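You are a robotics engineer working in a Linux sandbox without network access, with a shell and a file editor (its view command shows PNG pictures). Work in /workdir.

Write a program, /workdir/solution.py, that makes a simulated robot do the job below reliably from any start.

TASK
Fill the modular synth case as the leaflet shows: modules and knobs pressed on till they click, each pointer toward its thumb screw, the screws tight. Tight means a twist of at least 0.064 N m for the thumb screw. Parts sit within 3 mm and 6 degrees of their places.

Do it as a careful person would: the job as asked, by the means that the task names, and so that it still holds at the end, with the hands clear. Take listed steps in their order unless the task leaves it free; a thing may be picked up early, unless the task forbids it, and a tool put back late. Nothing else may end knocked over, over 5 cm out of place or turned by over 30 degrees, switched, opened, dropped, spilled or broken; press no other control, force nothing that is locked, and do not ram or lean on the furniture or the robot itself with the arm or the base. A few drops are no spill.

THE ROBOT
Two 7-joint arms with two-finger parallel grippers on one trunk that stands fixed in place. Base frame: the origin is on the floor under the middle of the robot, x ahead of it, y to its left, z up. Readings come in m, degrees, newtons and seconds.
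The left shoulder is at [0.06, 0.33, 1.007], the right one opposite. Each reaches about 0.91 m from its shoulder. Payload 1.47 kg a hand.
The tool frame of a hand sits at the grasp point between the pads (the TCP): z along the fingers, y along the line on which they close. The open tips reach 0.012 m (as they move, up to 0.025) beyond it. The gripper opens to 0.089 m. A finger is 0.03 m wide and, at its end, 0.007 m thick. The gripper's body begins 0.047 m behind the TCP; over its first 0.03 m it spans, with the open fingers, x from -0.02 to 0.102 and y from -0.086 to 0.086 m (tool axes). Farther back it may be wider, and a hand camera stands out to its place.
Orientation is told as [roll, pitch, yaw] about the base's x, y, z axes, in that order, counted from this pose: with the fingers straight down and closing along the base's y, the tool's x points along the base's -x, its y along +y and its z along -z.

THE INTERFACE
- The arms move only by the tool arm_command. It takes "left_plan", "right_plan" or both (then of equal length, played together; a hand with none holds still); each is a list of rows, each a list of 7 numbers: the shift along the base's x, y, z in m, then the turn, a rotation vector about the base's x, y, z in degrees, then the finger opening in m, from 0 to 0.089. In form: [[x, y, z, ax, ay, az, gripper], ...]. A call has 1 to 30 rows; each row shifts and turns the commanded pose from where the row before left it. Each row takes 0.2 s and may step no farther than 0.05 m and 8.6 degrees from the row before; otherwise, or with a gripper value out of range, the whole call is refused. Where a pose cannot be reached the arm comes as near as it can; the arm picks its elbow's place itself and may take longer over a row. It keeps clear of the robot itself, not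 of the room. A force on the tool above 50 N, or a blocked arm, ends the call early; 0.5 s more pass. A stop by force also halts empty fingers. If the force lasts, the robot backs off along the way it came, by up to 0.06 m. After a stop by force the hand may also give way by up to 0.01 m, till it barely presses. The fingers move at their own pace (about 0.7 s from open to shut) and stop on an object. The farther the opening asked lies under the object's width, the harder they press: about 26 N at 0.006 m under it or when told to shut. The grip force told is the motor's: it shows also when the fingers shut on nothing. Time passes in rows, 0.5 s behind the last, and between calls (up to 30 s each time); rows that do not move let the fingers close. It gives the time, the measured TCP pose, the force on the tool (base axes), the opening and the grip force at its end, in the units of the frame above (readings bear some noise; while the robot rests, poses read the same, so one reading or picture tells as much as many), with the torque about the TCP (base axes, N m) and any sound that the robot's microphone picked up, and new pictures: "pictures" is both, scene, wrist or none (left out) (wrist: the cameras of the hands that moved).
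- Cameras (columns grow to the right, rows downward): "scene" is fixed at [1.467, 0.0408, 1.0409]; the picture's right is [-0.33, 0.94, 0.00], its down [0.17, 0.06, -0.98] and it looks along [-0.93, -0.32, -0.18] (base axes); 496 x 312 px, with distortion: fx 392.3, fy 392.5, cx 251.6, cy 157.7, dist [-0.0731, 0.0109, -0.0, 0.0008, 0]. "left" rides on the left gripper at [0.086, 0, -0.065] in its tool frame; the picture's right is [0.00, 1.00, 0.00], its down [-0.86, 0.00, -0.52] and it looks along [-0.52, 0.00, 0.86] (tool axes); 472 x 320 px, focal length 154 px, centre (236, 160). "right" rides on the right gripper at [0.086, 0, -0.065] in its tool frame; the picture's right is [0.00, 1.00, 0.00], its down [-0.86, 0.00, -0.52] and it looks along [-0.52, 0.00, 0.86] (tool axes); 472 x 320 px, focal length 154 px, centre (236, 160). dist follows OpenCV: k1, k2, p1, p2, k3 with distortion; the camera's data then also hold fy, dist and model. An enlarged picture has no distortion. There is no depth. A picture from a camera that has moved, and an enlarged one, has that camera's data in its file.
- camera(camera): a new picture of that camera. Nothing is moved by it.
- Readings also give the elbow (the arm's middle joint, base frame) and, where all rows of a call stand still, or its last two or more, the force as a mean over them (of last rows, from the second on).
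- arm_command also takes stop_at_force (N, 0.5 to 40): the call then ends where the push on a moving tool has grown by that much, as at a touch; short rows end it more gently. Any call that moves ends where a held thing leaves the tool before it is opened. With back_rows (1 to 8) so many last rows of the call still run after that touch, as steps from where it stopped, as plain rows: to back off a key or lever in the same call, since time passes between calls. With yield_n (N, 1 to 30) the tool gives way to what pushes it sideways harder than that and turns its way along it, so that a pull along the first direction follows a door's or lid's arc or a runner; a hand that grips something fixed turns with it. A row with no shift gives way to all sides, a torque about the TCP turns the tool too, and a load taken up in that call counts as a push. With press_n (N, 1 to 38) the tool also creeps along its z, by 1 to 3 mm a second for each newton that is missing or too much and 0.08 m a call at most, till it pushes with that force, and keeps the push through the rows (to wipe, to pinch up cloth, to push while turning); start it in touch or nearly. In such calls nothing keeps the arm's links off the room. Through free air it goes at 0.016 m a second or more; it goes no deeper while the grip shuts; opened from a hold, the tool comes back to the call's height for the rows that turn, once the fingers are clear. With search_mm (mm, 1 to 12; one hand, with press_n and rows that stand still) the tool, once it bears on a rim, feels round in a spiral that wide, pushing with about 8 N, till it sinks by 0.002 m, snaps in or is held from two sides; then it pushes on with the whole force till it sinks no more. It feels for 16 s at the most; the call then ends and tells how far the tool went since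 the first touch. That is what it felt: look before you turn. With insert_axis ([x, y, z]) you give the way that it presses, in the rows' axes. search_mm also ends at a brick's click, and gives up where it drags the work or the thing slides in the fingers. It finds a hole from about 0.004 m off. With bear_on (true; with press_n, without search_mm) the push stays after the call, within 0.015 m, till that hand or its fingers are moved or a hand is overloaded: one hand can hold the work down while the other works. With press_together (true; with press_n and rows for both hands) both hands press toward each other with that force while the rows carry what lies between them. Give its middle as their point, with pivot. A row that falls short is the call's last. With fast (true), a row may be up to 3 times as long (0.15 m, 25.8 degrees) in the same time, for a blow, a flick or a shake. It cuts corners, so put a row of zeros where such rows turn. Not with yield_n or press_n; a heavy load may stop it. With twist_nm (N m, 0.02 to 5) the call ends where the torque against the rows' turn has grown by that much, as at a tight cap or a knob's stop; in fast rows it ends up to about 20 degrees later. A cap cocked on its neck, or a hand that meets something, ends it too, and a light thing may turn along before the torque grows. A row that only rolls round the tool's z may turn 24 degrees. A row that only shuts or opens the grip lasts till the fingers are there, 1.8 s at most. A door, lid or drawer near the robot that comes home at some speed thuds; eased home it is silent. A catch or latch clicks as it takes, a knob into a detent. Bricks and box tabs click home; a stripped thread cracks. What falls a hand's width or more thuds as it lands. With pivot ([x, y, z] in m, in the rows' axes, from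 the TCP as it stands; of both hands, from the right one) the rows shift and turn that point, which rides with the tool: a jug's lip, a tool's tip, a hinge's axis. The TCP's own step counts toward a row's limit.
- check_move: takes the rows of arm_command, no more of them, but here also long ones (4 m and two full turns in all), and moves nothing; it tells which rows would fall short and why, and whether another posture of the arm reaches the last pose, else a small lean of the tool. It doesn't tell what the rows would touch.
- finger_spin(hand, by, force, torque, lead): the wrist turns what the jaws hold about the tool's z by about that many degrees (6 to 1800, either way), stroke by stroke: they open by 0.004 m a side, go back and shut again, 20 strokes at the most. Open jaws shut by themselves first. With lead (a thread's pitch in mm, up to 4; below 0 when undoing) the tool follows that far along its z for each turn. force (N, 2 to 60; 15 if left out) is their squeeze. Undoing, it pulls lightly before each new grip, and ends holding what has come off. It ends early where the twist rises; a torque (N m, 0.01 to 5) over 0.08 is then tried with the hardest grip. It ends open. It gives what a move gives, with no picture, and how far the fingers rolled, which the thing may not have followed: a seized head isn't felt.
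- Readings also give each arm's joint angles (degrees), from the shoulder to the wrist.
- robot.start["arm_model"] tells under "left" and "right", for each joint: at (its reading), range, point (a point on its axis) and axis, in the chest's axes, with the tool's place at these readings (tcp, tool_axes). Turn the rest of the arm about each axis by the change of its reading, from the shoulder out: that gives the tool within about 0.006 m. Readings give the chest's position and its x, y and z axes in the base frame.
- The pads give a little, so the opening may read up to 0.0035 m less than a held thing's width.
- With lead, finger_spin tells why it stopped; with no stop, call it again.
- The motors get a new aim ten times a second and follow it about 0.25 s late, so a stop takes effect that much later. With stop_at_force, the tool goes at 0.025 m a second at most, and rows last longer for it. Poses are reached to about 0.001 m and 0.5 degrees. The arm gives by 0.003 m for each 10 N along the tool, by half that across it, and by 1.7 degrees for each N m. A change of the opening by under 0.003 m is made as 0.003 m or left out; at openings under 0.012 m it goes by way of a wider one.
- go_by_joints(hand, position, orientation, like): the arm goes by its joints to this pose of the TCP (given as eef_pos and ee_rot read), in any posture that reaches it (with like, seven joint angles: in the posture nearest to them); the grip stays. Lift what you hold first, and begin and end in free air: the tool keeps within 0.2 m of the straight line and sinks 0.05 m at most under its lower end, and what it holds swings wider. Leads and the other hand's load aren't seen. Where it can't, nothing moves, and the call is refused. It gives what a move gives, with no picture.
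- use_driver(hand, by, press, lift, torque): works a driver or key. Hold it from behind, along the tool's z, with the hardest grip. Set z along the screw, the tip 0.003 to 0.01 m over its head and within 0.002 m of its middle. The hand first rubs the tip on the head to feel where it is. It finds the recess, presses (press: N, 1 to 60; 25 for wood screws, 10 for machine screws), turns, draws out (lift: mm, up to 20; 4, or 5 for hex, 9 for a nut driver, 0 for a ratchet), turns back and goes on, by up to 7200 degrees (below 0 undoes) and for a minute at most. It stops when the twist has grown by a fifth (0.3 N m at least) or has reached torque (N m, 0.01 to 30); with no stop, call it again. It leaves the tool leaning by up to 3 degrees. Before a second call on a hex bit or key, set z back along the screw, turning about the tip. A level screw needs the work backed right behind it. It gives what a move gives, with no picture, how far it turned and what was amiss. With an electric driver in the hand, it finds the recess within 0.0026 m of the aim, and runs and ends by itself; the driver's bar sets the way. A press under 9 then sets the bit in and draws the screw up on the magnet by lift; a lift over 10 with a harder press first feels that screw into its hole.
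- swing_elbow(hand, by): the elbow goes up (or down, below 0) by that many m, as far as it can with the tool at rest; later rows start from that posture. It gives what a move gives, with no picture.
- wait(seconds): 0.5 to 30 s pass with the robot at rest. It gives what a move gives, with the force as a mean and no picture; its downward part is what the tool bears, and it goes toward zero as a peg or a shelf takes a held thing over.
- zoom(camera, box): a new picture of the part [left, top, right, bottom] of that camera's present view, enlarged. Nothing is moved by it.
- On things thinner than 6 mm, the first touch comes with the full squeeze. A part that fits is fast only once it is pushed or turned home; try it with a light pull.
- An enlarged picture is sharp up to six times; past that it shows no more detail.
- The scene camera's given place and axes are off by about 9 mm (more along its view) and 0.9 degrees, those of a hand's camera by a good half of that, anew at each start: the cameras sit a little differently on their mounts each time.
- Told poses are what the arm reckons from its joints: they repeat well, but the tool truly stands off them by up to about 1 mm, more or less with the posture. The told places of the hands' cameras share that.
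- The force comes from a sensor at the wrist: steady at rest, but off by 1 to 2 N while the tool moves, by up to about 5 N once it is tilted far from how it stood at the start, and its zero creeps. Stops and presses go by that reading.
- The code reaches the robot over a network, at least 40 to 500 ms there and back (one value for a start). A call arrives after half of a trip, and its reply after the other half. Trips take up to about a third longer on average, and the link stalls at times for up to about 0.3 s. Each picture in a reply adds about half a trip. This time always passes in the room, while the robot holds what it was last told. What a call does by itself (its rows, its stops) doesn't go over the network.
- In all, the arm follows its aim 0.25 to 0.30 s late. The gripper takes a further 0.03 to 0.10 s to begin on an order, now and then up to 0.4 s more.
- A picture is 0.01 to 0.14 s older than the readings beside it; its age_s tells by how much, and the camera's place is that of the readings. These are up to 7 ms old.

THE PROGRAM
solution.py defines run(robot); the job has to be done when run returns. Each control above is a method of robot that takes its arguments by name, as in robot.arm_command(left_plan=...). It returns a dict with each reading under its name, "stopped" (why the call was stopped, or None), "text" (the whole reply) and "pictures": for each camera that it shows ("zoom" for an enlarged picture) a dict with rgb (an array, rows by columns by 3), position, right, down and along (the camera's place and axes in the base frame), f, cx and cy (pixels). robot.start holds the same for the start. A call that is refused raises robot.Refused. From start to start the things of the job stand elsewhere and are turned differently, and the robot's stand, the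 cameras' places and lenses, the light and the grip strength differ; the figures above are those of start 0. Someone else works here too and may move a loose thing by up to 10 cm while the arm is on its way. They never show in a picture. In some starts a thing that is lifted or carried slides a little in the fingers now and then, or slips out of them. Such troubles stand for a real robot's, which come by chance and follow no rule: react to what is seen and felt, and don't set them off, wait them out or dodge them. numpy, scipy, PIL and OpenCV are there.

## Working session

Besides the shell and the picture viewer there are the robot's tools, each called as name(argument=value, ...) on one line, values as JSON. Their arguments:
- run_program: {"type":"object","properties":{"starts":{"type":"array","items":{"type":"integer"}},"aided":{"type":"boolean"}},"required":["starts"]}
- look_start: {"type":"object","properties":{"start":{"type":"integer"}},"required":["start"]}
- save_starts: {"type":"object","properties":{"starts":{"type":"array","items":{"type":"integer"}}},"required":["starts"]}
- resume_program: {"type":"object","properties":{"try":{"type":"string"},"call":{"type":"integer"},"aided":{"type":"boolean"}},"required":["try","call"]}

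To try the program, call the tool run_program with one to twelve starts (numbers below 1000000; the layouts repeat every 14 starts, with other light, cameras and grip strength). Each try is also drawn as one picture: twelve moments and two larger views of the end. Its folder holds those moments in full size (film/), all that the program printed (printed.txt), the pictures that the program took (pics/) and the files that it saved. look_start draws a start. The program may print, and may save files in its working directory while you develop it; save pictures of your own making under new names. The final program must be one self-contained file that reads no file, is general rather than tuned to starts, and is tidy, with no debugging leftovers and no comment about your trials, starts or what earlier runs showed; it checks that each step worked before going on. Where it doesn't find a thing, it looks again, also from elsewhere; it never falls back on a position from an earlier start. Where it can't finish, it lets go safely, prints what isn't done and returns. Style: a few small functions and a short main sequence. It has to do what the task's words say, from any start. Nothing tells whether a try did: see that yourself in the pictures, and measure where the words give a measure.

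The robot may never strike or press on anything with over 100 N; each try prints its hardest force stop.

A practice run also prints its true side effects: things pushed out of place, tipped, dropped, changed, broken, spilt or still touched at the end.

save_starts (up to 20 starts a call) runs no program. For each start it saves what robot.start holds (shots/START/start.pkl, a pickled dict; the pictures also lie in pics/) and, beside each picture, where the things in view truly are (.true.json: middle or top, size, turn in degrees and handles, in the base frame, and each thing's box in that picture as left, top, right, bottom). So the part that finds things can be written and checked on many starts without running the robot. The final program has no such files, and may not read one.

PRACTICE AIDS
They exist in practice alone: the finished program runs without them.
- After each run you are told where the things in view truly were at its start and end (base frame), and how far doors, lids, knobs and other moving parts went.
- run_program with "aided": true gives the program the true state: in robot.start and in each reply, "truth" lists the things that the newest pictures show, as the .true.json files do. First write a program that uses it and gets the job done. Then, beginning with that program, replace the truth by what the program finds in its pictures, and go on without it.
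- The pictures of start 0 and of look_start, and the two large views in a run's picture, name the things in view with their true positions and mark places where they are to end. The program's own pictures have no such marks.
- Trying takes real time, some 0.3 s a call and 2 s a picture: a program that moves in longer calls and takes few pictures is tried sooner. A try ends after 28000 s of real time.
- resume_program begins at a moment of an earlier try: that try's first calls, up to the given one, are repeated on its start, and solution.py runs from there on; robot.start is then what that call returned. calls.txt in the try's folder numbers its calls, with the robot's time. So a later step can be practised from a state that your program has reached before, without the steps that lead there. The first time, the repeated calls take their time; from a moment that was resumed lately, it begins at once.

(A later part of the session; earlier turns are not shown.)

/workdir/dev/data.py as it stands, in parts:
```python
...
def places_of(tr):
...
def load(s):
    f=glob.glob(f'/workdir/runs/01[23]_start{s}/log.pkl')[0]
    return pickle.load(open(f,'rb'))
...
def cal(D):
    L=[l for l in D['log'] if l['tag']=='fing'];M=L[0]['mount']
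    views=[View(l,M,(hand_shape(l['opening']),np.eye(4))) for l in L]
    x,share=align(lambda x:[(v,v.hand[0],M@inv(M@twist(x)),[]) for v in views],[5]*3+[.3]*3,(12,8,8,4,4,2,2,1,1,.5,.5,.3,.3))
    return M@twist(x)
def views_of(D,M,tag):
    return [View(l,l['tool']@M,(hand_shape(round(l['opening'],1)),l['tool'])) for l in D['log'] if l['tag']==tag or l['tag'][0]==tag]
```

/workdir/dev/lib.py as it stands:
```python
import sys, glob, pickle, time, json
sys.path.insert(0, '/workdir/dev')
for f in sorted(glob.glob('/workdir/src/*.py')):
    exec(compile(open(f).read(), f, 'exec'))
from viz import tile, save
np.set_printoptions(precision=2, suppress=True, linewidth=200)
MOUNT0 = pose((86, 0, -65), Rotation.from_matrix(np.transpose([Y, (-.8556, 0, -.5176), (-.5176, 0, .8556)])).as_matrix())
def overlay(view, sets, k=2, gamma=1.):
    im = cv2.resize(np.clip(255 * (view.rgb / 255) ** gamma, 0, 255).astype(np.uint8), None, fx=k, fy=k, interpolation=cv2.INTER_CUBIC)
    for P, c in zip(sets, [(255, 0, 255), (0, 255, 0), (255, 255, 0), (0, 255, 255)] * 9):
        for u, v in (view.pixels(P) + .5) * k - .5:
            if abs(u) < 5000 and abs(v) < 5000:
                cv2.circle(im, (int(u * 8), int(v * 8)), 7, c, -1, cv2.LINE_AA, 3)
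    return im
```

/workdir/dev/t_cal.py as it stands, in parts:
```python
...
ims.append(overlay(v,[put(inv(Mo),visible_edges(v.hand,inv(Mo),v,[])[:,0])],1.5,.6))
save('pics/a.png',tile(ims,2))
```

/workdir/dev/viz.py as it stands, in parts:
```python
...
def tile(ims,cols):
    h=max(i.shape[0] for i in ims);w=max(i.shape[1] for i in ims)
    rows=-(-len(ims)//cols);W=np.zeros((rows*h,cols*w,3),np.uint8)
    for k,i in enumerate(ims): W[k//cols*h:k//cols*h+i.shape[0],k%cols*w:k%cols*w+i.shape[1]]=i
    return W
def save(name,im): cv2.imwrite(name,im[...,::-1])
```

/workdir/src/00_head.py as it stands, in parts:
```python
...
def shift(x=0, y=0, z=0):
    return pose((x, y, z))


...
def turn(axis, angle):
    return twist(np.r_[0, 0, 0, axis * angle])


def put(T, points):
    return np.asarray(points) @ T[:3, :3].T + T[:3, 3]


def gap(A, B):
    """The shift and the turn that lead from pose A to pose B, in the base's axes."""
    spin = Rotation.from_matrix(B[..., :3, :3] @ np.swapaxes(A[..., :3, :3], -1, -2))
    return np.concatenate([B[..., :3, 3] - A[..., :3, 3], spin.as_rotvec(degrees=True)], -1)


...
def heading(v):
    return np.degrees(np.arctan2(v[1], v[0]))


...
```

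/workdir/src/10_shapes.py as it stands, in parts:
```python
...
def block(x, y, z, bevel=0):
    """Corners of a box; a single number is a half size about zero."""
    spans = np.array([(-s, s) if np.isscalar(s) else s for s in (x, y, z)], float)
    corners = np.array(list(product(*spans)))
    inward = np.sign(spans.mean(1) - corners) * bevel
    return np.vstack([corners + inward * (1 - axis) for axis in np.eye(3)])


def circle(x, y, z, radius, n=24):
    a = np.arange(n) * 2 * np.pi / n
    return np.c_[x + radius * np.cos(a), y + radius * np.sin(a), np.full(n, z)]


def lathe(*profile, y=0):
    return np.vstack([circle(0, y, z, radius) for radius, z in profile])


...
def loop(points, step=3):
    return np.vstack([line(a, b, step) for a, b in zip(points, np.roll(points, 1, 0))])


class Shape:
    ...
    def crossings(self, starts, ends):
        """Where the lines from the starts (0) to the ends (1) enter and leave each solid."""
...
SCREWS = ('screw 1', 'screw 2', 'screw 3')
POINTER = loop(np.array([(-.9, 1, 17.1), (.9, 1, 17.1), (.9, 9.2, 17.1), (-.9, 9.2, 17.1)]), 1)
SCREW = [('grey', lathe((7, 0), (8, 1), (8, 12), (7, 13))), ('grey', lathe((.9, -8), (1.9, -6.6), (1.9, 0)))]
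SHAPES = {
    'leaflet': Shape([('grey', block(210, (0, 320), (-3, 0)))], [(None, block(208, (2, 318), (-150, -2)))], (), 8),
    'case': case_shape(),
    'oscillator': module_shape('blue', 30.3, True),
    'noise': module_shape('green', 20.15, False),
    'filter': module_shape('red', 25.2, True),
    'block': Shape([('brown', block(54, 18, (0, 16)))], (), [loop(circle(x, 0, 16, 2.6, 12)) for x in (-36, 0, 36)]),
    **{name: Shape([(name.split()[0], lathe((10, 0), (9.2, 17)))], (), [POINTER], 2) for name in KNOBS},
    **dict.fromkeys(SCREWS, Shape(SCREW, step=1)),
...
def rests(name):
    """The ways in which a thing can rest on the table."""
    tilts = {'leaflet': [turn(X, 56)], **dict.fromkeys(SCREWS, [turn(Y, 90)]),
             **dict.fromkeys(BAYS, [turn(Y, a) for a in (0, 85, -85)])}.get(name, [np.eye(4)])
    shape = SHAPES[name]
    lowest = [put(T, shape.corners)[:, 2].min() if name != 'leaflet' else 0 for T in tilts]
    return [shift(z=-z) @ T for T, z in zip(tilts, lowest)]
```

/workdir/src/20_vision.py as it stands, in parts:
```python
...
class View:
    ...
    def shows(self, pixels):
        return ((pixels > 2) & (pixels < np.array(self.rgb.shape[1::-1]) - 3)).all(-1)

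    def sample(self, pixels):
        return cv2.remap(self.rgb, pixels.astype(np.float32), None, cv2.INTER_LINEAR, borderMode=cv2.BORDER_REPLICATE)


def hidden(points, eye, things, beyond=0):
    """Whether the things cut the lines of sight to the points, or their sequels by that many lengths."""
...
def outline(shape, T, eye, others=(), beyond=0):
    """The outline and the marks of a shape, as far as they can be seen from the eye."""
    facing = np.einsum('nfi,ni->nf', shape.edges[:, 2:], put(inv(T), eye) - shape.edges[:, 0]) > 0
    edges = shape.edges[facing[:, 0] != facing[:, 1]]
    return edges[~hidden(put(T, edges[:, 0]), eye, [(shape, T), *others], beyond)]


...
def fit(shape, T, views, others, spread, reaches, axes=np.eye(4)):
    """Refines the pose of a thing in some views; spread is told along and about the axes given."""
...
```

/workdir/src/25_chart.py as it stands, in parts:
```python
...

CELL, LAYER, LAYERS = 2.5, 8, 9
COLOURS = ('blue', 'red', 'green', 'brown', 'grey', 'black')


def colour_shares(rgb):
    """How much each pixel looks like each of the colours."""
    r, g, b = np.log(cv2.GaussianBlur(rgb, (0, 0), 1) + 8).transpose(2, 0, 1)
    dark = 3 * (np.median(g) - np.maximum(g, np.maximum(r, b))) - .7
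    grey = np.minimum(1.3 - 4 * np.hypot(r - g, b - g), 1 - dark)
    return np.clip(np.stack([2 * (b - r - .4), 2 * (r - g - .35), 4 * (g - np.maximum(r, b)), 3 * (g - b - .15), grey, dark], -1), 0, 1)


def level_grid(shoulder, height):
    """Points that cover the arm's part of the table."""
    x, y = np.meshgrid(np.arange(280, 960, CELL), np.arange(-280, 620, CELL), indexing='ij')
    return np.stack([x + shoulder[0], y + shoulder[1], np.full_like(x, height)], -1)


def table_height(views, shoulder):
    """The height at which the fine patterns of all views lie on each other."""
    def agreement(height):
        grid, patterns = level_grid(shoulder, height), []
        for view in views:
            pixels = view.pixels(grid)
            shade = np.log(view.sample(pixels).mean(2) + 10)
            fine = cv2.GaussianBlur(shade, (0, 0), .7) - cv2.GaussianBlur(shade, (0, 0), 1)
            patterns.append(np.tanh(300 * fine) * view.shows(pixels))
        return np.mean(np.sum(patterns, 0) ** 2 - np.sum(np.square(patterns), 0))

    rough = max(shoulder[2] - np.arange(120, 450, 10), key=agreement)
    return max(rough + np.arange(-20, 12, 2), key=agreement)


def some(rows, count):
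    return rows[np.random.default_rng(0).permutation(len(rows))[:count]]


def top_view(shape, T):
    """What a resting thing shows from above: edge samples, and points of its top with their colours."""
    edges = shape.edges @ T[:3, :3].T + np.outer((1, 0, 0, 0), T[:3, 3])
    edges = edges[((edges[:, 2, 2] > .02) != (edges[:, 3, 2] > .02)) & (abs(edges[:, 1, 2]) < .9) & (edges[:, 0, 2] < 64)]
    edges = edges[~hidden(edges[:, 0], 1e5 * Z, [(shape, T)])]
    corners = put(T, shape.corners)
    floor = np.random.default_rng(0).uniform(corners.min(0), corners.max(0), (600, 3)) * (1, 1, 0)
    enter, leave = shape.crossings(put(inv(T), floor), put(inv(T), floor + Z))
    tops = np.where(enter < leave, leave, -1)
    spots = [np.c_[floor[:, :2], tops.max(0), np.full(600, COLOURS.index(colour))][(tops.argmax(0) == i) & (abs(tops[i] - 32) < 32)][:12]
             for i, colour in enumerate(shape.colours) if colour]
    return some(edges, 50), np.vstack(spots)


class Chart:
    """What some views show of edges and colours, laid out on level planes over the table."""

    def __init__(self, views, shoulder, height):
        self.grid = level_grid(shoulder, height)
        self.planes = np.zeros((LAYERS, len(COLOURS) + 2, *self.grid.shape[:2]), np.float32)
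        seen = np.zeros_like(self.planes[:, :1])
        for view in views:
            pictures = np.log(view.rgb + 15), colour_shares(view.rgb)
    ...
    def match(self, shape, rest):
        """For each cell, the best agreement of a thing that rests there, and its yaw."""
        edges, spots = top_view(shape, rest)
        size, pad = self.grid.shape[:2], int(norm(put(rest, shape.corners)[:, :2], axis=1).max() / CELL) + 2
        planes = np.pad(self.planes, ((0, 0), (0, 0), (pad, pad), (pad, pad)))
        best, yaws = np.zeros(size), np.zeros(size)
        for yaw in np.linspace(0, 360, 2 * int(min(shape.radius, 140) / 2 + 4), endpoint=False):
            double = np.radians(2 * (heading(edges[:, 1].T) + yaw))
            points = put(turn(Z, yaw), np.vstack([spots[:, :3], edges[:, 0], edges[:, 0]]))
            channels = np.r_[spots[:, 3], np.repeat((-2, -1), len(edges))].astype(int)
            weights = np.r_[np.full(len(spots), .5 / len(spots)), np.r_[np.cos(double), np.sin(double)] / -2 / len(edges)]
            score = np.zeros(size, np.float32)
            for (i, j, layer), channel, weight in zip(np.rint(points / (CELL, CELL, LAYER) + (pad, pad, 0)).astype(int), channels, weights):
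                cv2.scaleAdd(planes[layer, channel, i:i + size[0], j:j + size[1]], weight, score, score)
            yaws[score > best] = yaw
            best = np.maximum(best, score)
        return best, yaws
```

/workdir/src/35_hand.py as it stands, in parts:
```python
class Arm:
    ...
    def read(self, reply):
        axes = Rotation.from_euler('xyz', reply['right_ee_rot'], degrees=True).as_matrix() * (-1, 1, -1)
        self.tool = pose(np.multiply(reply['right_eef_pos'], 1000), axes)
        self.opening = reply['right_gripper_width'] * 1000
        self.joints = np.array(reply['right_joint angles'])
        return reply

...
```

```bash
cd /workdir && python - <<'EOF'
s=open('src/25_chart.py').read()
a=s.index('def colour_shares');b=s.index('def level_grid')
s=s[:a]+'''def colour_shares(shade):
    """How much each pixel looks like each of the colours; shade is the logarithm of its ratio to white."""
    r, g, b = cv2.GaussianBlur(shade, (0, 0), 1).transpose(2, 0, 1)
    dark = -2.5 * (np.maximum(g, np.maximum(r, b)) + .85)
    grey = np.minimum(1.5 - 6 * np.hypot(r - g, b - g), 1 - dark)
    shares = 3 * (b - r - .42), 3 * (r - g - .35), 4 * (g - np.maximum(r, b)), 3 * np.minimum(g - b - .05, r - g + .1), grey, dark
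    return np.clip(np.stack(shares, -1), 0, 1)


'''+s[b:]
a=s.index('def some');b=s.index('class Chart')
s=s[:a]+'''def top_view(shape, T):
    """What a resting thing shows from above: some edge samples, and some spots (place, colour, weight) on and round it."""
    random = np.random.default_rng(0)
    edges = shape.edges @ T[:3, :3].T + np.outer((1, 0, 0, 0), T[:3, 3])
    edges = edges[((edges[:, 2, 2] > .02) != (edges[:, 3, 2] > .02)) & (abs(edges[:, 1, 2]) < .9) & (edges[:, 0, 2] < 64)]
    edges = random.permutation(edges[~hidden(edges[:, 0], 1e5 * Z, [(shape, T)])])[:60]
    corners = put(T, shape.corners)
    floor = random.uniform(corners.min(0), corners.max(0), (900, 3)) * (1, 1, 0)
    enter, leave = shape.crossings(put(inv(T), floor), put(inv(T), floor + Z))
    tops = np.where(enter < leave, leave, -1)
    spots = np.array([(*point[:2], top[i], COLOURS.index(colour), 1) for i, colour in enumerate(shape.colours) if colour
                      for point, top in [v for v in zip(floor, tops.T) if v[1].argmax() == i and 0 < v[1][i] < 64][:16]])
    ring = circle(*corners.mean(0), shape.radius + 5, 16)
    spots[:, 4] /= len(spots)
    if shape.radius < 30:
        spots = np.vstack([spots, np.c_[ring, np.tile((spots[0, 3], -.7 / 16), (16, 1))]])
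    return edges, spots


'''+s[b:]
s=s.replace('''        for view in views:
            pictures = np.log(view.rgb + 15), colour_shares(view.rgb)
''','''        sample = np.vstack([view.rgb[::4, ::4].reshape(-1, 3) for view in views])
        white = np.median(sample[sample.min(1) >= np.percentile(sample.min(1), 98)], 0)
        for view in views:
            shade = np.log((view.rgb + 8) / (white + 8))
            pictures = shade, colour_shares(shade)
''')
s=s.replace("np.full(len(spots), .5 / len(spots))","spots[:, 4] / 2")
open('src/25_chart.py','w').write(s)
EOF
cat > dev/t.py <<'EOF'
from data import *
S=np.array([60,-330,1007.])
for s in map(int,sys.argv[1:]):
    D=load(s);M=cal(D);V=views_of(D,M,'survey');P=places_of(D['truth'])
    h=730;C=Chart(V,S,h)
    print('==',s,end=' ')
    free=np.ones(C.grid.shape[:2],bool)
    for n in list(SHAPES)[:9]:
        out=[];mid=SHAPES[n].middle
        for k,R in enumerate(rests(n)):
            b,y=C.match(SHAPES[n],R);b*=free
            for _ in range(5 if 'screw' in n else 2):
                i=np.unravel_index(b.argmax(),b.shape);T=shift(*C.grid[i])@turn(Z,y[i])@R
                tr=[P[m] for m in P if m.split()[0]=='screw'] if 'screw' in n else [P[n]]
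                d,G=min(((norm(put(T,mid)-put(G,mid)),G) for G in tr),key=lambda k:k[0])
                out.append((round(b[i],2),k,round(d),round(norm(gap(T,G)[3:]))))
                b[norm(C.grid-C.grid[i],axis=2)<20]=0
        out=sorted(out)[::-1][:4 if 'screw' in n else 2]
        print(n[:4],' '.join(f'{a*100:.0f}'+(f'({d},{e})' if j<len(out)-1 else '') for j,(a,k,d,e) in enumerate(out)),end=' | ')
        free&=~hidden((C.grid+3*Z).reshape(-1,3),1e5*Z,[(SHAPES[n],P[n])]).reshape(free.shape)
    print()
EOF
python dev/t.py 0 1 2 3 4 5 6 7 8 9 10 11 12
```

```text
== 0 leaf 65(3,0) 62 | case 58(3,1) 47 | osci 68(2,2) 49 | nois 61(4,1) 53 | filt 78(2,1) 50 | bloc 82(3,180) 49 | Traceback (most recent call last):
  File "/workdir/dev/t.py", line 11, in <module>
    b,y=C.match(SHAPES[n],R);b*=free
        ~~~~~~~^^^^^^^^^^^^^
  File "/workdir/src/25_chart.py", line 91, in match
    cv2.scaleAdd(planes[layer, channel, i:i + size[0], j:j + size[1]], weight, score, score)
    ~~~~~~~~~~~~^^^^^^^^^^^^^^^^^^^^^^^^^^^^^^^^^^^^^^^^^^^^^^^^^^^^^^^^^^^^^^^^^^^^^^^^^^^^
cv2.error: OpenCV(4.12.0) /io/opencv/modules/core/src/matmul.dispatch.cpp:657: error: (-215:Assertion failed) src1.size == src2.size in function 'scaleAdd'
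```

```bash
cd /workdir && sed -i 's/axis=1).max() \/ CELL) + 2/axis=1).max() \/ CELL) + 8/' src/25_chart.py && python dev/t.py 0 1 2 3 4 5 6 7 8 9 10 11 12
```

```text
== 0 leaf 65(3,0) 62 | case 58(3,1) 47 | osci 68(2,2) 49 | nois 61(4,1) 53 | filt 78(2,1) 50 | bloc 82(3,180) 49 | blue 63(1,84) 27 | red  65(5,37) 52 | scre 51(1,2) 49(3,173) 47(1,12) 43 | 
== 1 leaf 79(6,0) 70 | case 58(1,1) 45 | osci 68(1,1) 45 | nois 59(3,0) 53 | filt 76(2,0) 49 | bloc 80(0,180) 48 | blue 42(2,26) 30 | red  54(4,49) 50 | scre 48(2,4) 47(7,8) 45(8,108) 42 | 
== 2 leaf 69(6,1) 63 | case 64(1,0) 49 | osci 63(2,1) 50 | nois 59(3,2) 55 | filt 71(3,1) 52 | bloc 80(0,180) 47 | blue 49(2,38) 27 | red  58(3,5) 53 | scre 48(520,87) 46(3,177) 44(560,129) 44 | 
== 3 leaf 76(6,0) 66 | case 65(1,0) 48 | osci 68(2,2) 49 | nois 67(1,1) 55 | filt 78(2,1) 56 | bloc 80(0,180) 47 | blue 58(3,155) 32 | red  56(265,63) 53 | scre 44(155,117) 44(6,81) 43(201,86) 43 | 
== 4 leaf 73(5,0) 64 | case 61(1,2) 43 | osci 59(2,2) 49 | nois 53(278,3) 53 | filt 75(2,1) 52 | bloc 80(2,0) 48 | blue 60(3,26) 29 | red  61(4,4) 50 | scre 49(4,27) 48(406,103) 46(282,123) 45 | 
== 5 leaf 69(4,0) 62 | case 60(2,2) 46 | osci 72(1,3) 46 | nois 51(170,175) 51 | filt 77(2,1) 49 | bloc 81(0,180) 49 | blue 61(2,4) 32 | red  60(3,25) 53 | scre 46(9,95) 44(299,113) 44(6,45) 41 | 
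== 6 leaf 79(6,0) 67 | case 59(1,0) 45 | osci 67(2,2) 47 | nois 63(1,0) 52 | filt 69(2,1) 48 | bloc 79(0,180) 47 | blue 50(1,33) 29 | red  59(1,33) 51 | scre 53(1,1) 51(2,177) 44(4,115) 42 | 
== 7 leaf 76(5,0) 66 | case 55(2,1) 41 | osci 63(2,3) 46 | nois 72(2,2) 66 | filt 75(2,1) 49 | bloc 79(2,0) 47 | blue 58(2,7) 30 | red  52(489,34) 52 | scre 47(8,79) 47(3,165) 43(237,79) 42 | 
== 8 leaf 78(4,0) 68 | case 55(1,179) 42 | osci 64(1,1) 55 | nois 68(3,0) 56 | filt 81(2,1) 57 | bloc 80(0,180) 48 | blue 37(4,99) 29 | red  58(1,34) 54 | scre 47(1,8) 46(2,6) 45(4,38) 43 | 
== 9 leaf 67(3,0) 61 | case 64(2,0) 48 | osci 79(3,0) 50 | nois 75(4,1) 67 | filt 78(2,1) 50 | bloc 80(2,180) 49 | blue 60(2,29) 33 | red  62(3,50) 47 | scre 47(4,174) 46(4,175) 45(9,71) 43 | 
== 10 leaf 69(5,0) 65 | case 53(1,0) 44 | osci 60(2,2) 45 | nois 52(200,85) 50 | filt 77(1,0) 47 | bloc 71(2,180) 41 | blue 57(2,11) 29 | red  53(310,86) 48 | scre 51(4,14) 46(281,70) 46(3,34) 42 | 
== 11 leaf 66(4,0) 65 | case 66(2,1) 51 | osci 65(2,2) 58 | nois 68(3,3) 59 | filt 73(0,1) 56 | bloc 83(0,180) 48 | blue 57(3,17) 29 | red  61(3,99) 50 | scre 52(1,8) 51(5,85) 49(7,90) 45 | 
== 12 leaf 77(5,0) 66 | case 55(1,1) 49 | osci 71(3,0) 52 | nois 65(3,1) 55 | filt 76(1,1) 49 | bloc 78(3,180) 45 | blue 56(4,18) 29 | red  59(2,33) 49 | scre 48(3,7) 48(1,172) 47(2,5) 45 | 
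```

```bash
cd /workdir && python - <<'EOF'
s=open('src/25_chart.py').read()
a=s.index('def level_grid');b=s.index('def table_height')
s=s[:a]+'''def level_grid(middle, size, cell):
    """Points that cover a level rectangle."""
    x, y = np.meshgrid(*(np.arange(-half, half, cell) for half in size), indexing='ij')
    return np.stack([x, y, 0 * x], -1) + middle


'''+s[b:]
s=s.replace('''def table_height(views, shoulder):''','''def table_height(views, grid):''')
s=s.replace('''    def agreement(height):
        grid, patterns = level_grid(shoulder, height), []
        for view in views:
            pixels = view.pixels(grid)''','''    def agreement(depth):
        patterns = []
        for view in views:
            pixels = view.pixels(grid - depth * Z)''')
s=s.replace('''    rough = max(shoulder[2] - np.arange(120, 450, 10), key=agreement)
    return max(rough + np.arange(-20, 12, 2), key=agreement)''','''    rough = max(np.arange(120, 450, 10), key=agreement)
    return grid[0, 0, 2] - max(rough + np.arange(-10, 22, 2), key=agreement)''')
s=s.replace("CELL, LAYER, LAYERS = 2.5, 8, 9\n","")
a=s.index('def top_view')
s=s[:a]+'''def top_view(shape, T):
    """What a resting thing shows from above: some samples of its edges, and some spots of each of its colours."""
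    random = np.random.default_rng(0)
    edges = shape.edges @ T[:3, :3].T + np.outer((1, 0, 0, 0), T[:3, 3])
    edges = edges[((edges[:, 2, 2] > .02) != (edges[:, 3, 2] > .02)) & (abs(edges[:, 1, 2]) < .9) & (edges[:, 0, 2] < 64)]
    edges = random.permutation(edges[~hidden(edges[:, 0], 1e5 * Z, [(shape, T)])])[:80]
    corners = put(T, shape.corners)
    floor = random.uniform(corners.min(0), corners.max(0), (900, 3)) * (1, 1, 0)
    enter, leave = shape.crossings(put(inv(T), floor), put(inv(T), floor + Z))
    tops = np.where(enter < leave, leave, -1)
    points, colours = floor + tops.max(0)[:, None] * Z, np.array(shape.colours)[tops.argmax(0)]
    spots = {colour: points[(colours == colour) & (abs(points[:, 2] - 32) < 32)][:24] for colour in COLOURS}
    return edges, {colour: points for colour, points in spots.items() if len(points) > 3}


class Chart:
    """What some views show of edges and colours, laid out on level planes over a grid on the table."""

    def __init__(self, views, grid, white):
        self.grid, self.cell = grid, norm(grid[0, 1] - grid[0, 0])
        self.planes = np.zeros((17, len(COLOURS) + 2, *grid.shape[:2]), np.float32)
        seen = np.zeros_like(self.planes[:, :1])
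        for view in views:
            shade = np.log((view.rgb + 8) / (white + 8))
            pictures = cv2.GaussianBlur(shade, (0, 0), .8), colour_shares(shade)
            for layer in range(17):
                pixels = view.pixels(grid + 4 * layer * Z).astype(np.float32)
                shade, colours = (cv2.remap(picture, pixels, None, cv2.INTER_LINEAR) for picture in pictures)
                dx, dy = (cv2.Sobel(shade, -1, k, 1 - k) for k in (0, 1))
                edge = np.stack([dx * dx - dy * dy, 2 * dx * dy, dx * dx + dy * dy]).sum(-1)
                shown = cv2.erode(view.shows(pixels).astype(np.float32), np.ones((3, 3)))
                self.planes[layer] += shown * np.vstack([colours.transpose(2, 0, 1), edge[:2] / (edge[2] + NOISE)])
                seen[layer] += shown
        self.planes /= seen + .1

    def match(self, shape, rest):
        """For each cell, the best agreement of a thing that rests there, and its yaw."""
        edges, spots = top_view(shape, rest)
        size, pad = self.grid.shape[:2], int((shape.radius + 50) / self.cell)
        planes = np.pad(self.planes, ((0, 0), (0, 0), (pad, pad), (pad, pad)))

        def mean(points, channel, weights=1):
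            total = np.zeros(size, np.float32)
            cells = np.rint(points / (self.cell, self.cell, 4) + (pad, pad, 0)).astype(int)
            for (i, j, layer), weight in zip(cells, np.broadcast_to(weights, len(cells)) / len(cells)):
                cv2.scaleAdd(planes[layer, channel, i:i + size[0], j:j + size[1]], weight, total, total)
            return total

        best, yaws = np.zeros(size), np.zeros(size)
        for yaw in np.linspace(0, 360, 2 * int(min(shape.radius, 140) / 2 + 8), endpoint=False):
            spin, double = turn(Z, yaw), np.radians(2 * (heading(edges[:, 1].T) + yaw))
            score = -mean(put(spin, edges[:, 0]), -2, np.cos(double)) - mean(put(spin, edges[:, 0]), -1, np.sin(double))
            for colour, points in spots.items():
                share = mean(put(spin, points), COLOURS.index(colour))
                if shape.radius < 30:
                    share -= mean(put(spin, circle(*points.mean(0), shape.radius + 3, 16)), COLOURS.index(colour))
                score *= np.maximum(share + .05, 0) ** (1 / len(spots))
            yaws[score > best] = yaw
            best = np.maximum(best, score)
        return best, yaws


NOISE = .3


def white_of(views):
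    sample = np.vstack([view.rgb[::4, ::4].reshape(-1, 3) for view in views])
    return np.median(sample[sample.min(1) >= np.percentile(sample.min(1), 98)], 0)


'''
open('src/25_chart.py','w').write(s)
EOF
cat > dev/t.py <<'EOF'
from data import *
S=np.array([60,-330,1007.]);ims=[]
for s in map(int,sys.argv[1:]):
    D=load(s);M=cal(D);V=views_of(D,M,'survey');P=places_of(D['truth']);t0=time.time()
    C=Chart(V,level_grid((680,-160,730),(330,440),2.5),white_of(V))
    print('==',s,end=' ')
    free=np.ones(C.grid.shape[:2],bool)
    for n in list(SHAPES)[:9]:
        out=[];mid=SHAPES[n].middle
        for k,R in enumerate(rests(n)):
            b,y=C.match(SHAPES[n],R);b*=free
            for _ in range(5 if 'screw' in n else 2):
                i=np.unravel_index(b.argmax(),b.shape);T=shift(*C.grid[i])@turn(Z,y[i])@R
                tr=[P[m] for m in P if m.split()[0]=='screw'] if 'screw' in n else [P[n]]
                d,G=min(((norm(put(T,mid)-put(G,mid)),G) for G in tr),key=lambda k:k[0])
                out.append((round(b[i],2),k,round(d),round(norm(gap(T,G)[3:])),put(T,mid)))
                b[norm(C.grid-C.grid[i],axis=2)<20]=0
        out=sorted(out,key=lambda k:-k[0])[:4 if 'screw' in n else 2]
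        print(n[:4],' '.join(f'{a*100:.0f}'+(f'({d},{e})' if j<len(out)-1 else '') for j,(a,k,d,e,_) in enumerate(out)),end=' | ')
        for a,k,d,e,p in out[:-1]:
            if d>15:
                v=min((v for v in V if v.shows(v.pixels(p))),key=lambda v:norm(v.pixels(p)-(236,160)),default=V[0]);im=overlay(v,[circle(*p,20)],1);ims.append(im)
        free&=~hidden((C.grid+3*Z).reshape(-1,3),1e5*Z,[(SHAPES[n],P[n])]).reshape(free.shape)
    print(round(time.time()-t0))
if ims: save('pics/a.png',tile(ims[:12],4))
EOF
python dev/t.py 0 1 2 3 4 5 6 7 8 9 10 11 12
```

```text
== 0 leaf 44(3,0) 36 | case 38(3,0) 21 | osci 54(2,2) 19 | nois 41(4,2) 20 | filt 71(2,1) 29 | bloc 75(3,180) 28 | blue 42(2,32) 7 | red  38(2,1) 26 | scre 30(3,177) 27(5,88) 23(1,10) 19 | 6
== 1 leaf 58(6,0) 49 | case 29(1,1) 15 | osci 51(1,1) 16 | nois 38(3,0) 21 | filt 64(2,0) 23 | bloc 73(0,180) 27 | blue 20(0,28) 9 | red  29(4,49) 20 | scre 28(2,1) 24(2,8) 21(6,90) 15 | 6
== 2 leaf 44(8,1) 42 | case 42(1,0) 16 | osci 50(2,0) 16 | nois 34(3,2) 24 | filt 60(1,0) 28 | bloc 69(2,180) 26 | blue 28(3,1) 6 | red  37(0,8) 23 | scre 23(4,162) 22(1,3) 22(7,70) 18 | 6
== 3 leaf 56(4,0) 54 | case 44(1,0) 17 | osci 52(2,1) 17 | nois 44(1,1) 32 | filt 71(2,0) 27 | bloc 71(0,180) 25 | blue 39(3,7) 8 | red  20(268,63) 18 | scre 18(7,78) 18(0,2) 18(1,17) 17 | 6
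== 4 leaf 51(5,0) 41 | case 36(1,2) 18 | osci 44(2,1) 17 | nois 25(1,2) 21 | filt 65(2,1) 25 | bloc 69(2,0) 25 | blue 35(3,23) 10 | red  39(4,4) 24 | scre 22(2,1) 20(1,13) 15(424,128) 15 | 6
== 5 leaf 50(6,0) 42 | case 38(2,1) 20 | osci 61(1,2) 18 | nois 21(196,179) 20 | filt 70(1,2) 23 | bloc 73(0,180) 27 | blue 38(2,17) 8 | red  37(0,29) 23 | scre 22(5,69) 19(144,53) 18(3,17) 18 | 6
== 6 leaf 57(6,0) 49 | case 33(1,0) 14 | osci 54(1,1) 17 | nois 45(1,0) 21 | filt 52(1,2) 22 | bloc 69(0,180) 26 | blue 27(1,33) 7 | red  36(1,30) 20 | scre 31(6,90) 29(1,7) 16(426,45) 15 | 6
== 7 leaf 55(3,0) 47 | case 27(2,179) 17 | osci 49(2,1) 19 | nois 52(2,3) 42 | filt 64(2,2) 23 | bloc 69(2,0) 26 | blue 39(2,7) 10 | red  28(3,16) 23 | scre 23(2,11) 22(8,79) 17(427,105) 16 | 6
== 8 leaf 57(4,0) 48 | case 31(1,0) 17 | osci 43(2,0) 17 | nois 37(4,2) 28 | filt 65(2,1) 24 | bloc 72(0,180) 28 | blue 18(4,4) 6 | red  40(1,34) 18 | scre 25(7,87) 24(2,169) 23(7,85) 17 | 6
== 9 leaf 48(1,0) 42 | case 41(2,0) 15 | osci 71(3,0) 19 | nois 55(4,2) 42 | filt 72(2,1) 24 | bloc 72(2,180) 28 | blue 39(2,29) 9 | red  40(3,50) 22 | scre 31(4,174) 19(8,96) 19(1,16) 18 | 6
== 10 leaf 50(0,0) 43 | case 23(3,179) 18 | osci 39(2,1) 14 | nois 22(3,1) 15 | filt 59(1,1) 21 | bloc 59(2,180) 21 | blue 38(2,11) 8 | red  26(1,4) 22 | scre 27(7,96) 22(8,79) 18(285,118) 14 | 6
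== 11 leaf 46(2,0) 44 | case 41(2,1) 22 | osci 50(1,1) 21 | nois 48(3,2) 35 | filt 60(0,1) 21 | bloc 77(0,180) 27 | blue 35(3,17) 5 | red  38(2,42) 24 | scre 28(0,159) 28(2,0) 27(4,64) 17 | 6
== 12 leaf 56(8,0) 45 | case 27(4,0) 22 | osci 52(3,1) 17 | nois 44(3,1) 27 | filt 68(1,1) 25 | bloc 67(3,180) 23 | blue 34(2,18) 6 | red  39(2,33) 24 | scre 27(1,164) 25(8,92) 25(6,80) 17 | 6
```

View /workdir/pics/a.png

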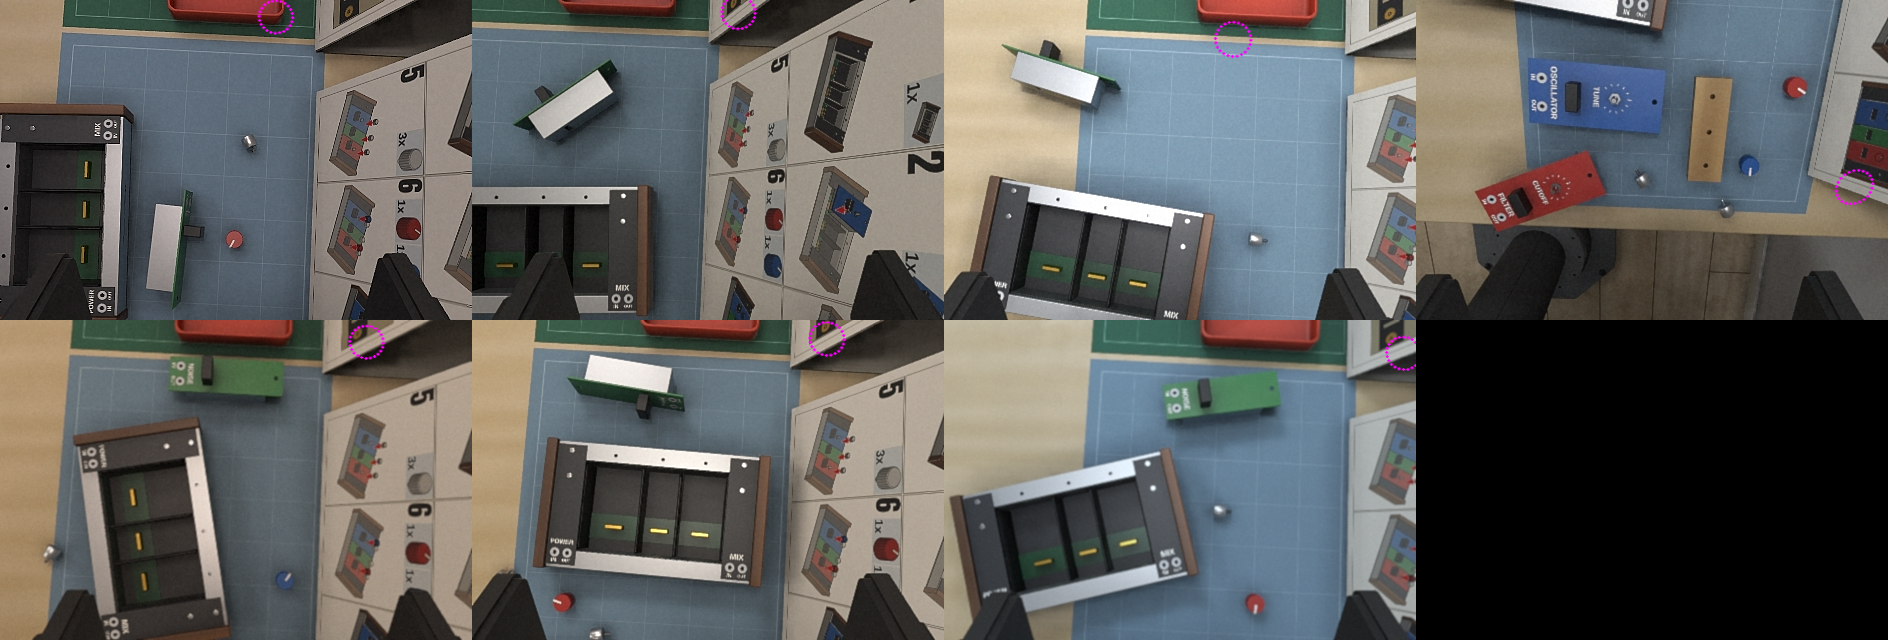

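```bash
cd /workdir && python - <<'EOF'
s=open('src/25_chart.py').read()
s=s.replace('''def top_view(shape, T):''','''def top_view(shape, T, cell):''')
s=s.replace('''    spots = {colour: points[(colours == colour) & (abs(points[:, 2] - 32) < 32)][:24] for colour in COLOURS}
    return edges, {colour: points for colour, points in spots.items() if len(points) > 3}''','''    spots = {colour: points[(colours == colour) & (abs(points[:, 2] - 32) < 32)] for colour in COLOURS}
    least = 900 * 6 * cell ** 2 / np.ptp(corners[:, :2], axis=0).prod()
    return edges, {colour: points[:24] for colour, points in spots.items() if len(points) > least}''')
s=s.replace("top_view(shape, rest)","top_view(shape, rest, self.cell)")
s=s.replace('''            pictures = cv2.GaussianBlur(shade, (0, 0), .8), colour_shares(shade)
''','''            pictures = cv2.GaussianBlur(shade, (0, 0), .8), colour_shares(shade), view.unhidden()
''')
s=s.replace("shade, colours = (cv2.remap","shade, colours, shown = (cv2.remap")
s=s.replace("cv2.erode(view.shows(pixels).astype(np.float32), np.ones((3, 3)))","cv2.erode(shown, np.ones((3, 3)))")
s=s.replace("if shape.radius < 30:\n                    share -= mean(put(spin, circle(*points.mean(0), shape.radius + 3, 16)), COLOURS.index(colour))",
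"if shape.radius < 30 and colour == shape.colours[0]:\n                    share -= mean(put(spin, circle(*put(rest, shape.middle), shape.radius + 3, 16)), COLOURS.index(colour))")
s=s.replace('''NOISE = .3
''','''    def candidates(self, name, free, count):
        """The best matches (score, pose) of a thing in the free cells, some way apart."""
        ways = rests(name)
        scores, yaws = np.swapaxes([self.match(SHAPES[name], rest) for rest in ways], 0, 1)
        scores *= free
        for _ in range(count):
            k, *cell = np.unravel_index(scores.argmax(), scores.shape)
            place = self.grid[(*cell,)]
            yield scores.max(), shift(*place) @ turn(Z, yaws[(k, *cell)]) @ ways[k]
            scores[:, norm(self.grid - place, axis=2) < SHAPES[name].radius] = 0


NOISE = .3
''')
open('src/25_chart.py','w').write(s)
s=open('src/20_vision.py').read()
s=s.replace('''    def sample(self''','''    def unhidden(self):
        """One at the pixels that the hand does not cover, else zero."""
        rows, columns = self.rgb.shape[:2]
        u, v = np.meshgrid(np.arange(4, columns, 8), np.arange(4, rows, 8))
        rays = put(self.camera, np.stack([u - self.centre[0], v - self.centre[1], 0 * u + self.f], -1).reshape(-1, 3))
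        free = ~hidden(rays, self.camera[:3, 3], [self.hand]).reshape(u.shape)
        return cv2.resize(cv2.erode(free.astype(np.float32), np.ones((3, 3))), (columns, rows))

    def sample(self''')
open('src/20_vision.py','w').write(s)
s=open('src/10_shapes.py').read()
s=s.replace("POINTER = loop(np.array([(-.9, 1, 17.1), (.9, 1, 17.1), (.9, 9.2, 17.1), (-.9, 9.2, 17.1)]), 1)\n","POINTER = 'grey', block(.9, (1, 9.2), (16.8, 17.1))\n")
s=s.replace("lathe((10, 0), (9.2, 17)))], (), [POINTER], 2)","lathe((10, 0), (9.2, 17))), POINTER], step=1.5)")
s=s.replace("return [shift(z=-z) @ T for T, z in zip(tilts, lowest)]","return [shift(*-put(T, shape.middle)[:2] * (name != 'leaflet'), -z) @ T for T, z in zip(tilts, lowest)]")
open('src/10_shapes.py','w').write(s)
EOF
cat > dev/t.py <<'EOF'
from data import *
S=np.array([60,-330,1007.]);ims=[]
for s in map(int,sys.argv[1:]):
    D=load(s);M=cal(D);V=views_of(D,M,'survey');P=places_of(D['truth']);t0=time.time();W=white_of(V)
    print('==',s,end=' ')
    for l,v in zip([l for l in D['log'] if l['tag'][0]=='close'],views_of(D,M,'close')):
        c=np.array(l['tag'][2])*1000
        n=min((m for m in P if m not in('table','wall')),key=lambda m:norm(put(P[m],SHAPES[m].middle)-c))
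        sh=SHAPES[n];cell=1 if sh.radius<30 else 2
        C=Chart([v],level_grid((*c[:2],730),[sh.radius+20]*2,cell),W)
        (sc,T),=C.candidates(n,1,1)
        others=[(SHAPES[m],P[m]) for m in P if m!=n and m not in('wall','table')]
        res=[fit(sh,T@turn(Z,a),[v],others,[3,3,.5,.3,.3,5],(4,3,2,1,.6)) for a in ((0,180) if n=='case' else (0,))]
        T2,share=max(res,key=lambda r:r[1])
        d=put(T2,sh.middle)-put(P[n],sh.middle);e=norm(gap(P[n],T2)[3:])
        if n=='block': e=min(e,abs(180-e))
        print(f'{n[:3]} {sc*100:.0f} '+'/'.join(f'{r[1]*100:.0f}' for r in res)+f' ({d[0]:.1f},{d[1]:.1f},{d[2]:.1f},{e:.0f})',end=' | ')
        if len(sys.argv)==2 or e>8: ims.append(overlay(v,[put(T2,outline(sh,T2,v.camera[:3,3],[v.hand,*others])[:,0])],1))
    print(round(time.time()-t0))
if ims: save('pics/a.png',tile(ims[:16],4))
EOF
python dev/t.py 0 1 2 3 4 5 6 7 8 9 10 11 12
```

```text
== 0 cas 44 99/82 (-0.0,0.1,-0.9,0) | fil 58 97 (-1.0,0.3,-1.7,0) | osc 39 82 (0.0,0.4,-1.7,0) | noi 34 81 (-0.2,-0.1,-1.4,0) | blo 44 100 (-0.8,-0.3,-0.9,0) | scr 30 76 (-2.0,0.8,-0.1,1) | red 48 89 (-0.2,-0.1,-0.0,115) | scr 31 71 (-1.4,-0.4,-0.0,1) | scr 29 49 (-4.6,4.8,-0.0,89) | blu 39 83 (0.1,0.6,-0.1,4) | 1
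== 1 scr 32 60 (-0.3,-3.2,0.0,8) | osc 45 96 (0.2,-0.2,-1.6,1) | fil 53 96 (0.0,-0.7,-1.5,0) | cas 26 96/80 (1.0,-0.9,-0.3,1) | blo 43 100 (0.0,-0.5,-0.8,0) | noi 33 70 (1.2,-0.2,-0.9,0) | scr 37 91 (-0.7,-0.5,0.1,0) | scr 34 74 (-2.3,0.2,-0.1,178) | blu 19 84 (-0.5,-0.3,-0.1,10) | red 43 89 (0.0,-0.8,-0.1,14) | 1
== 2 fil 55 99 (-1.1,0.4,-1.8,0) | osc 52 95 (-0.4,0.3,-1.9,0) | red 58 89 (-1.1,0.1,-0.1,32) | cas 32 95/75 (-0.3,0.3,-0.6,0) | scr 25 91 (-0.7,0.3,-0.0,1) | blo 50 100 (-0.4,0.3,-1.2,0) | scr 30 56 (0.2,0.4,-0.1,3) | noi 39 47 (-0.3,2.0,-0.1,2) | blu 32 94 (-0.1,0.3,-0.3,25) | scr 26 94 (-1.1,0.6,-0.0,180) | 1
== 3 fil 60 98 (-0.5,-0.6,-1.2,0) | osc 51 96 (-0.3,0.2,-1.3,0) | cas 37 95/80 (0.2,-0.5,-0.2,0) | noi 43 53 (-10.7,0.5,-0.3,0) | blo 52 100 (-0.1,-0.0,-0.9,0) | red 36 94 (-0.4,-0.3,-0.1,27) | scr 23 65 (0.2,-0.9,-0.1,180) | scr 27 89 (-0.5,-0.1,-0.0,0) | scr 27 89 (-0.2,-0.1,0.0,0) | blu 40 58 (-4.4,1.0,-0.0,160) | 1
== 4 osc 38 100 (-0.2,0.5,-1.3,0) | fil 59 96 (-0.2,0.5,-1.4,0) | cas 46 99/81 (0.1,0.5,-0.8,1) | noi 37 47 (-0.8,-0.3,-0.1,2) | scr 22 86 (-0.4,-0.2,-0.0,0) | blo 57 100 (-0.0,0.3,-1.0,0) | scr 29 91 (0.5,-0.2,-0.0,1) | blu 37 93 (0.5,0.7,-0.3,141) | red 59 100 (0.2,-0.1,-0.2,1) | scr 26 70 (-0.2,-0.6,-0.1,172) | 1
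== 5 noi 22 75 (0.4,-0.4,-0.5,0) | fil 55 94 (-0.2,-0.3,-1.2,1) | cas 40 81/98 (-0.3,0.1,-0.8,0) | osc 45 86 (-0.3,-0.5,-1.0,0) | scr 25 93 (0.2,0.5,0.0,0) | blo 41 100 (-0.0,-0.3,-0.7,0) | scr 24 73 (-1.3,0.5,0.1,1) | scr 29 95 (0.2,-0.0,0.0,180) | blu 32 89 (-0.5,0.6,-0.1,7) | red 40 87 (0.3,0.4,-0.0,1) | 1
== 6 fil 47 92 (0.4,-0.1,-1.2,0) | scr 29 91 (0.0,-0.0,0.1,0) | osc 51 90 (-0.5,-0.1,-0.9,0) | cas 29 99/75 (0.6,-0.2,0.3,0) | red 39 62 (-1.6,-0.0,-0.0,134) | noi 34 77 (1.0,-0.2,-0.4,0) | blo 60 100 (0.2,0.3,-0.5,0) | scr 31 58 (-4.2,3.4,-0.0,97) | scr 30 70 (5.0,5.7,0.1,1) | blu 31 93 (0.6,-0.1,0.1,174) | 1
== 7 scr 28 95 (-0.3,-0.2,-0.1,0) | osc 30 96 (-0.4,0.4,-1.3,0) | red 42 91 (0.2,0.3,-0.1,3) | fil 47 96 (-0.2,0.0,-1.3,0) | scr 28 71 (-1.5,0.1,-0.0,1) | noi 41 90 (0.2,-0.2,-1.5,1) | cas 46 99/76 (-0.0,0.2,-0.8,0) | blo 45 100 (0.1,0.0,-0.8,0) | scr 33 87 (0.3,-0.1,-0.0,179) | blu 35 72 (0.1,0.5,-0.1,17) | 1
== 8 scr 25 66 (-0.1,-0.0,0.0,177) | osc 47 96 (-0.9,-0.4,-1.7,1) | cas 47 99/78 (-0.3,-0.9,-1.3,0) | fil 51 95 (-0.3,-0.5,-1.7,0) | blu 16 94 (-0.5,0.5,-0.1,49) | blo 54 100 (-0.5,-0.1,-1.2,0) | scr 24 94 (-0.4,-0.1,0.0,0) | noi 34 40 (-6.8,-0.9,-0.3,1) | red 52 99 (-0.6,0.2,-0.0,0) | scr 34 79 (-1.9,-0.5,-0.1,1) | 1
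== 9 red 50 90 (-0.2,-1.0,0.2,2) | fil 61 97 (-0.5,-0.0,-1.6,0) | noi 37 86 (-0.7,0.2,-0.9,1) | osc 56 99 (-1.1,0.4,-1.7,0) | cas 36 98/74 (-0.2,0.6,-0.7,0) | blo 57 100 (-0.5,0.2,-1.1,0) | scr 28 90 (-0.9,-0.1,-0.1,180) | scr 35 80 (-1.4,0.5,-0.2,1) | scr 31 75 (-1.7,1.0,-0.0,1) | blu 42 72 (-0.5,0.2,-0.2,17) | 1
== 10 blu 58 88 (-0.2,0.5,0.2,37) | osc 35 90 (-0.1,0.5,-2.0,0) | cas 31 90/69 (0.1,0.2,-1.6,0) | fil 46 93 (-0.9,0.1,-1.5,0) | scr 23 88 (-0.1,0.5,-0.0,0) | noi 21 70 (-0.0,0.6,-1.2,1) | scr 31 87 (-0.3,0.4,-0.0,179) | blo 43 100 (-0.4,0.5,-1.0,0) | red 33 92 (0.1,0.6,-0.2,16) | scr 31 71 (-1.4,0.8,-0.1,1) | 1
== 11 osc 53 96 (-0.1,-0.1,-1.8,0) | fil 57 95 (-0.5,-0.1,-1.8,0) | noi 37 48 (0.5,-0.1,-0.2,1) | red 61 87 (0.4,-0.4,-0.1,16) | scr 24 75 (-0.1,0.2,0.0,0) | cas 48 76/96 (-0.4,-0.4,-1.2,0) | blo 56 100 (-0.6,-0.2,-0.8,0) | scr 32 62 (-0.6,-2.3,0.0,180) | scr 29 89 (-0.7,-0.1,-0.1,0) | blu 45 100 (-0.0,-0.1,-0.0,1) | 1
== 12 fil 56 100 (0.0,0.6,-1.1,0) | osc 54 100 (0.7,0.5,-1.2,0) | cas 38 99/83 (-0.1,0.7,-0.2,0) | blu 49 64 (-0.4,0.7,0.2,136) | red 59 88 (0.6,0.1,-0.0,10) | scr 27 64 (0.2,-1.6,0.0,7) | scr 33 95 (-0.1,0.8,0.1,180) | blo 64 100 (0.3,0.3,-0.8,0) | noi 49 73 (0.5,0.4,-0.4,0) | scr 36 94 (0.0,0.7,0.1,0) | 1
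```

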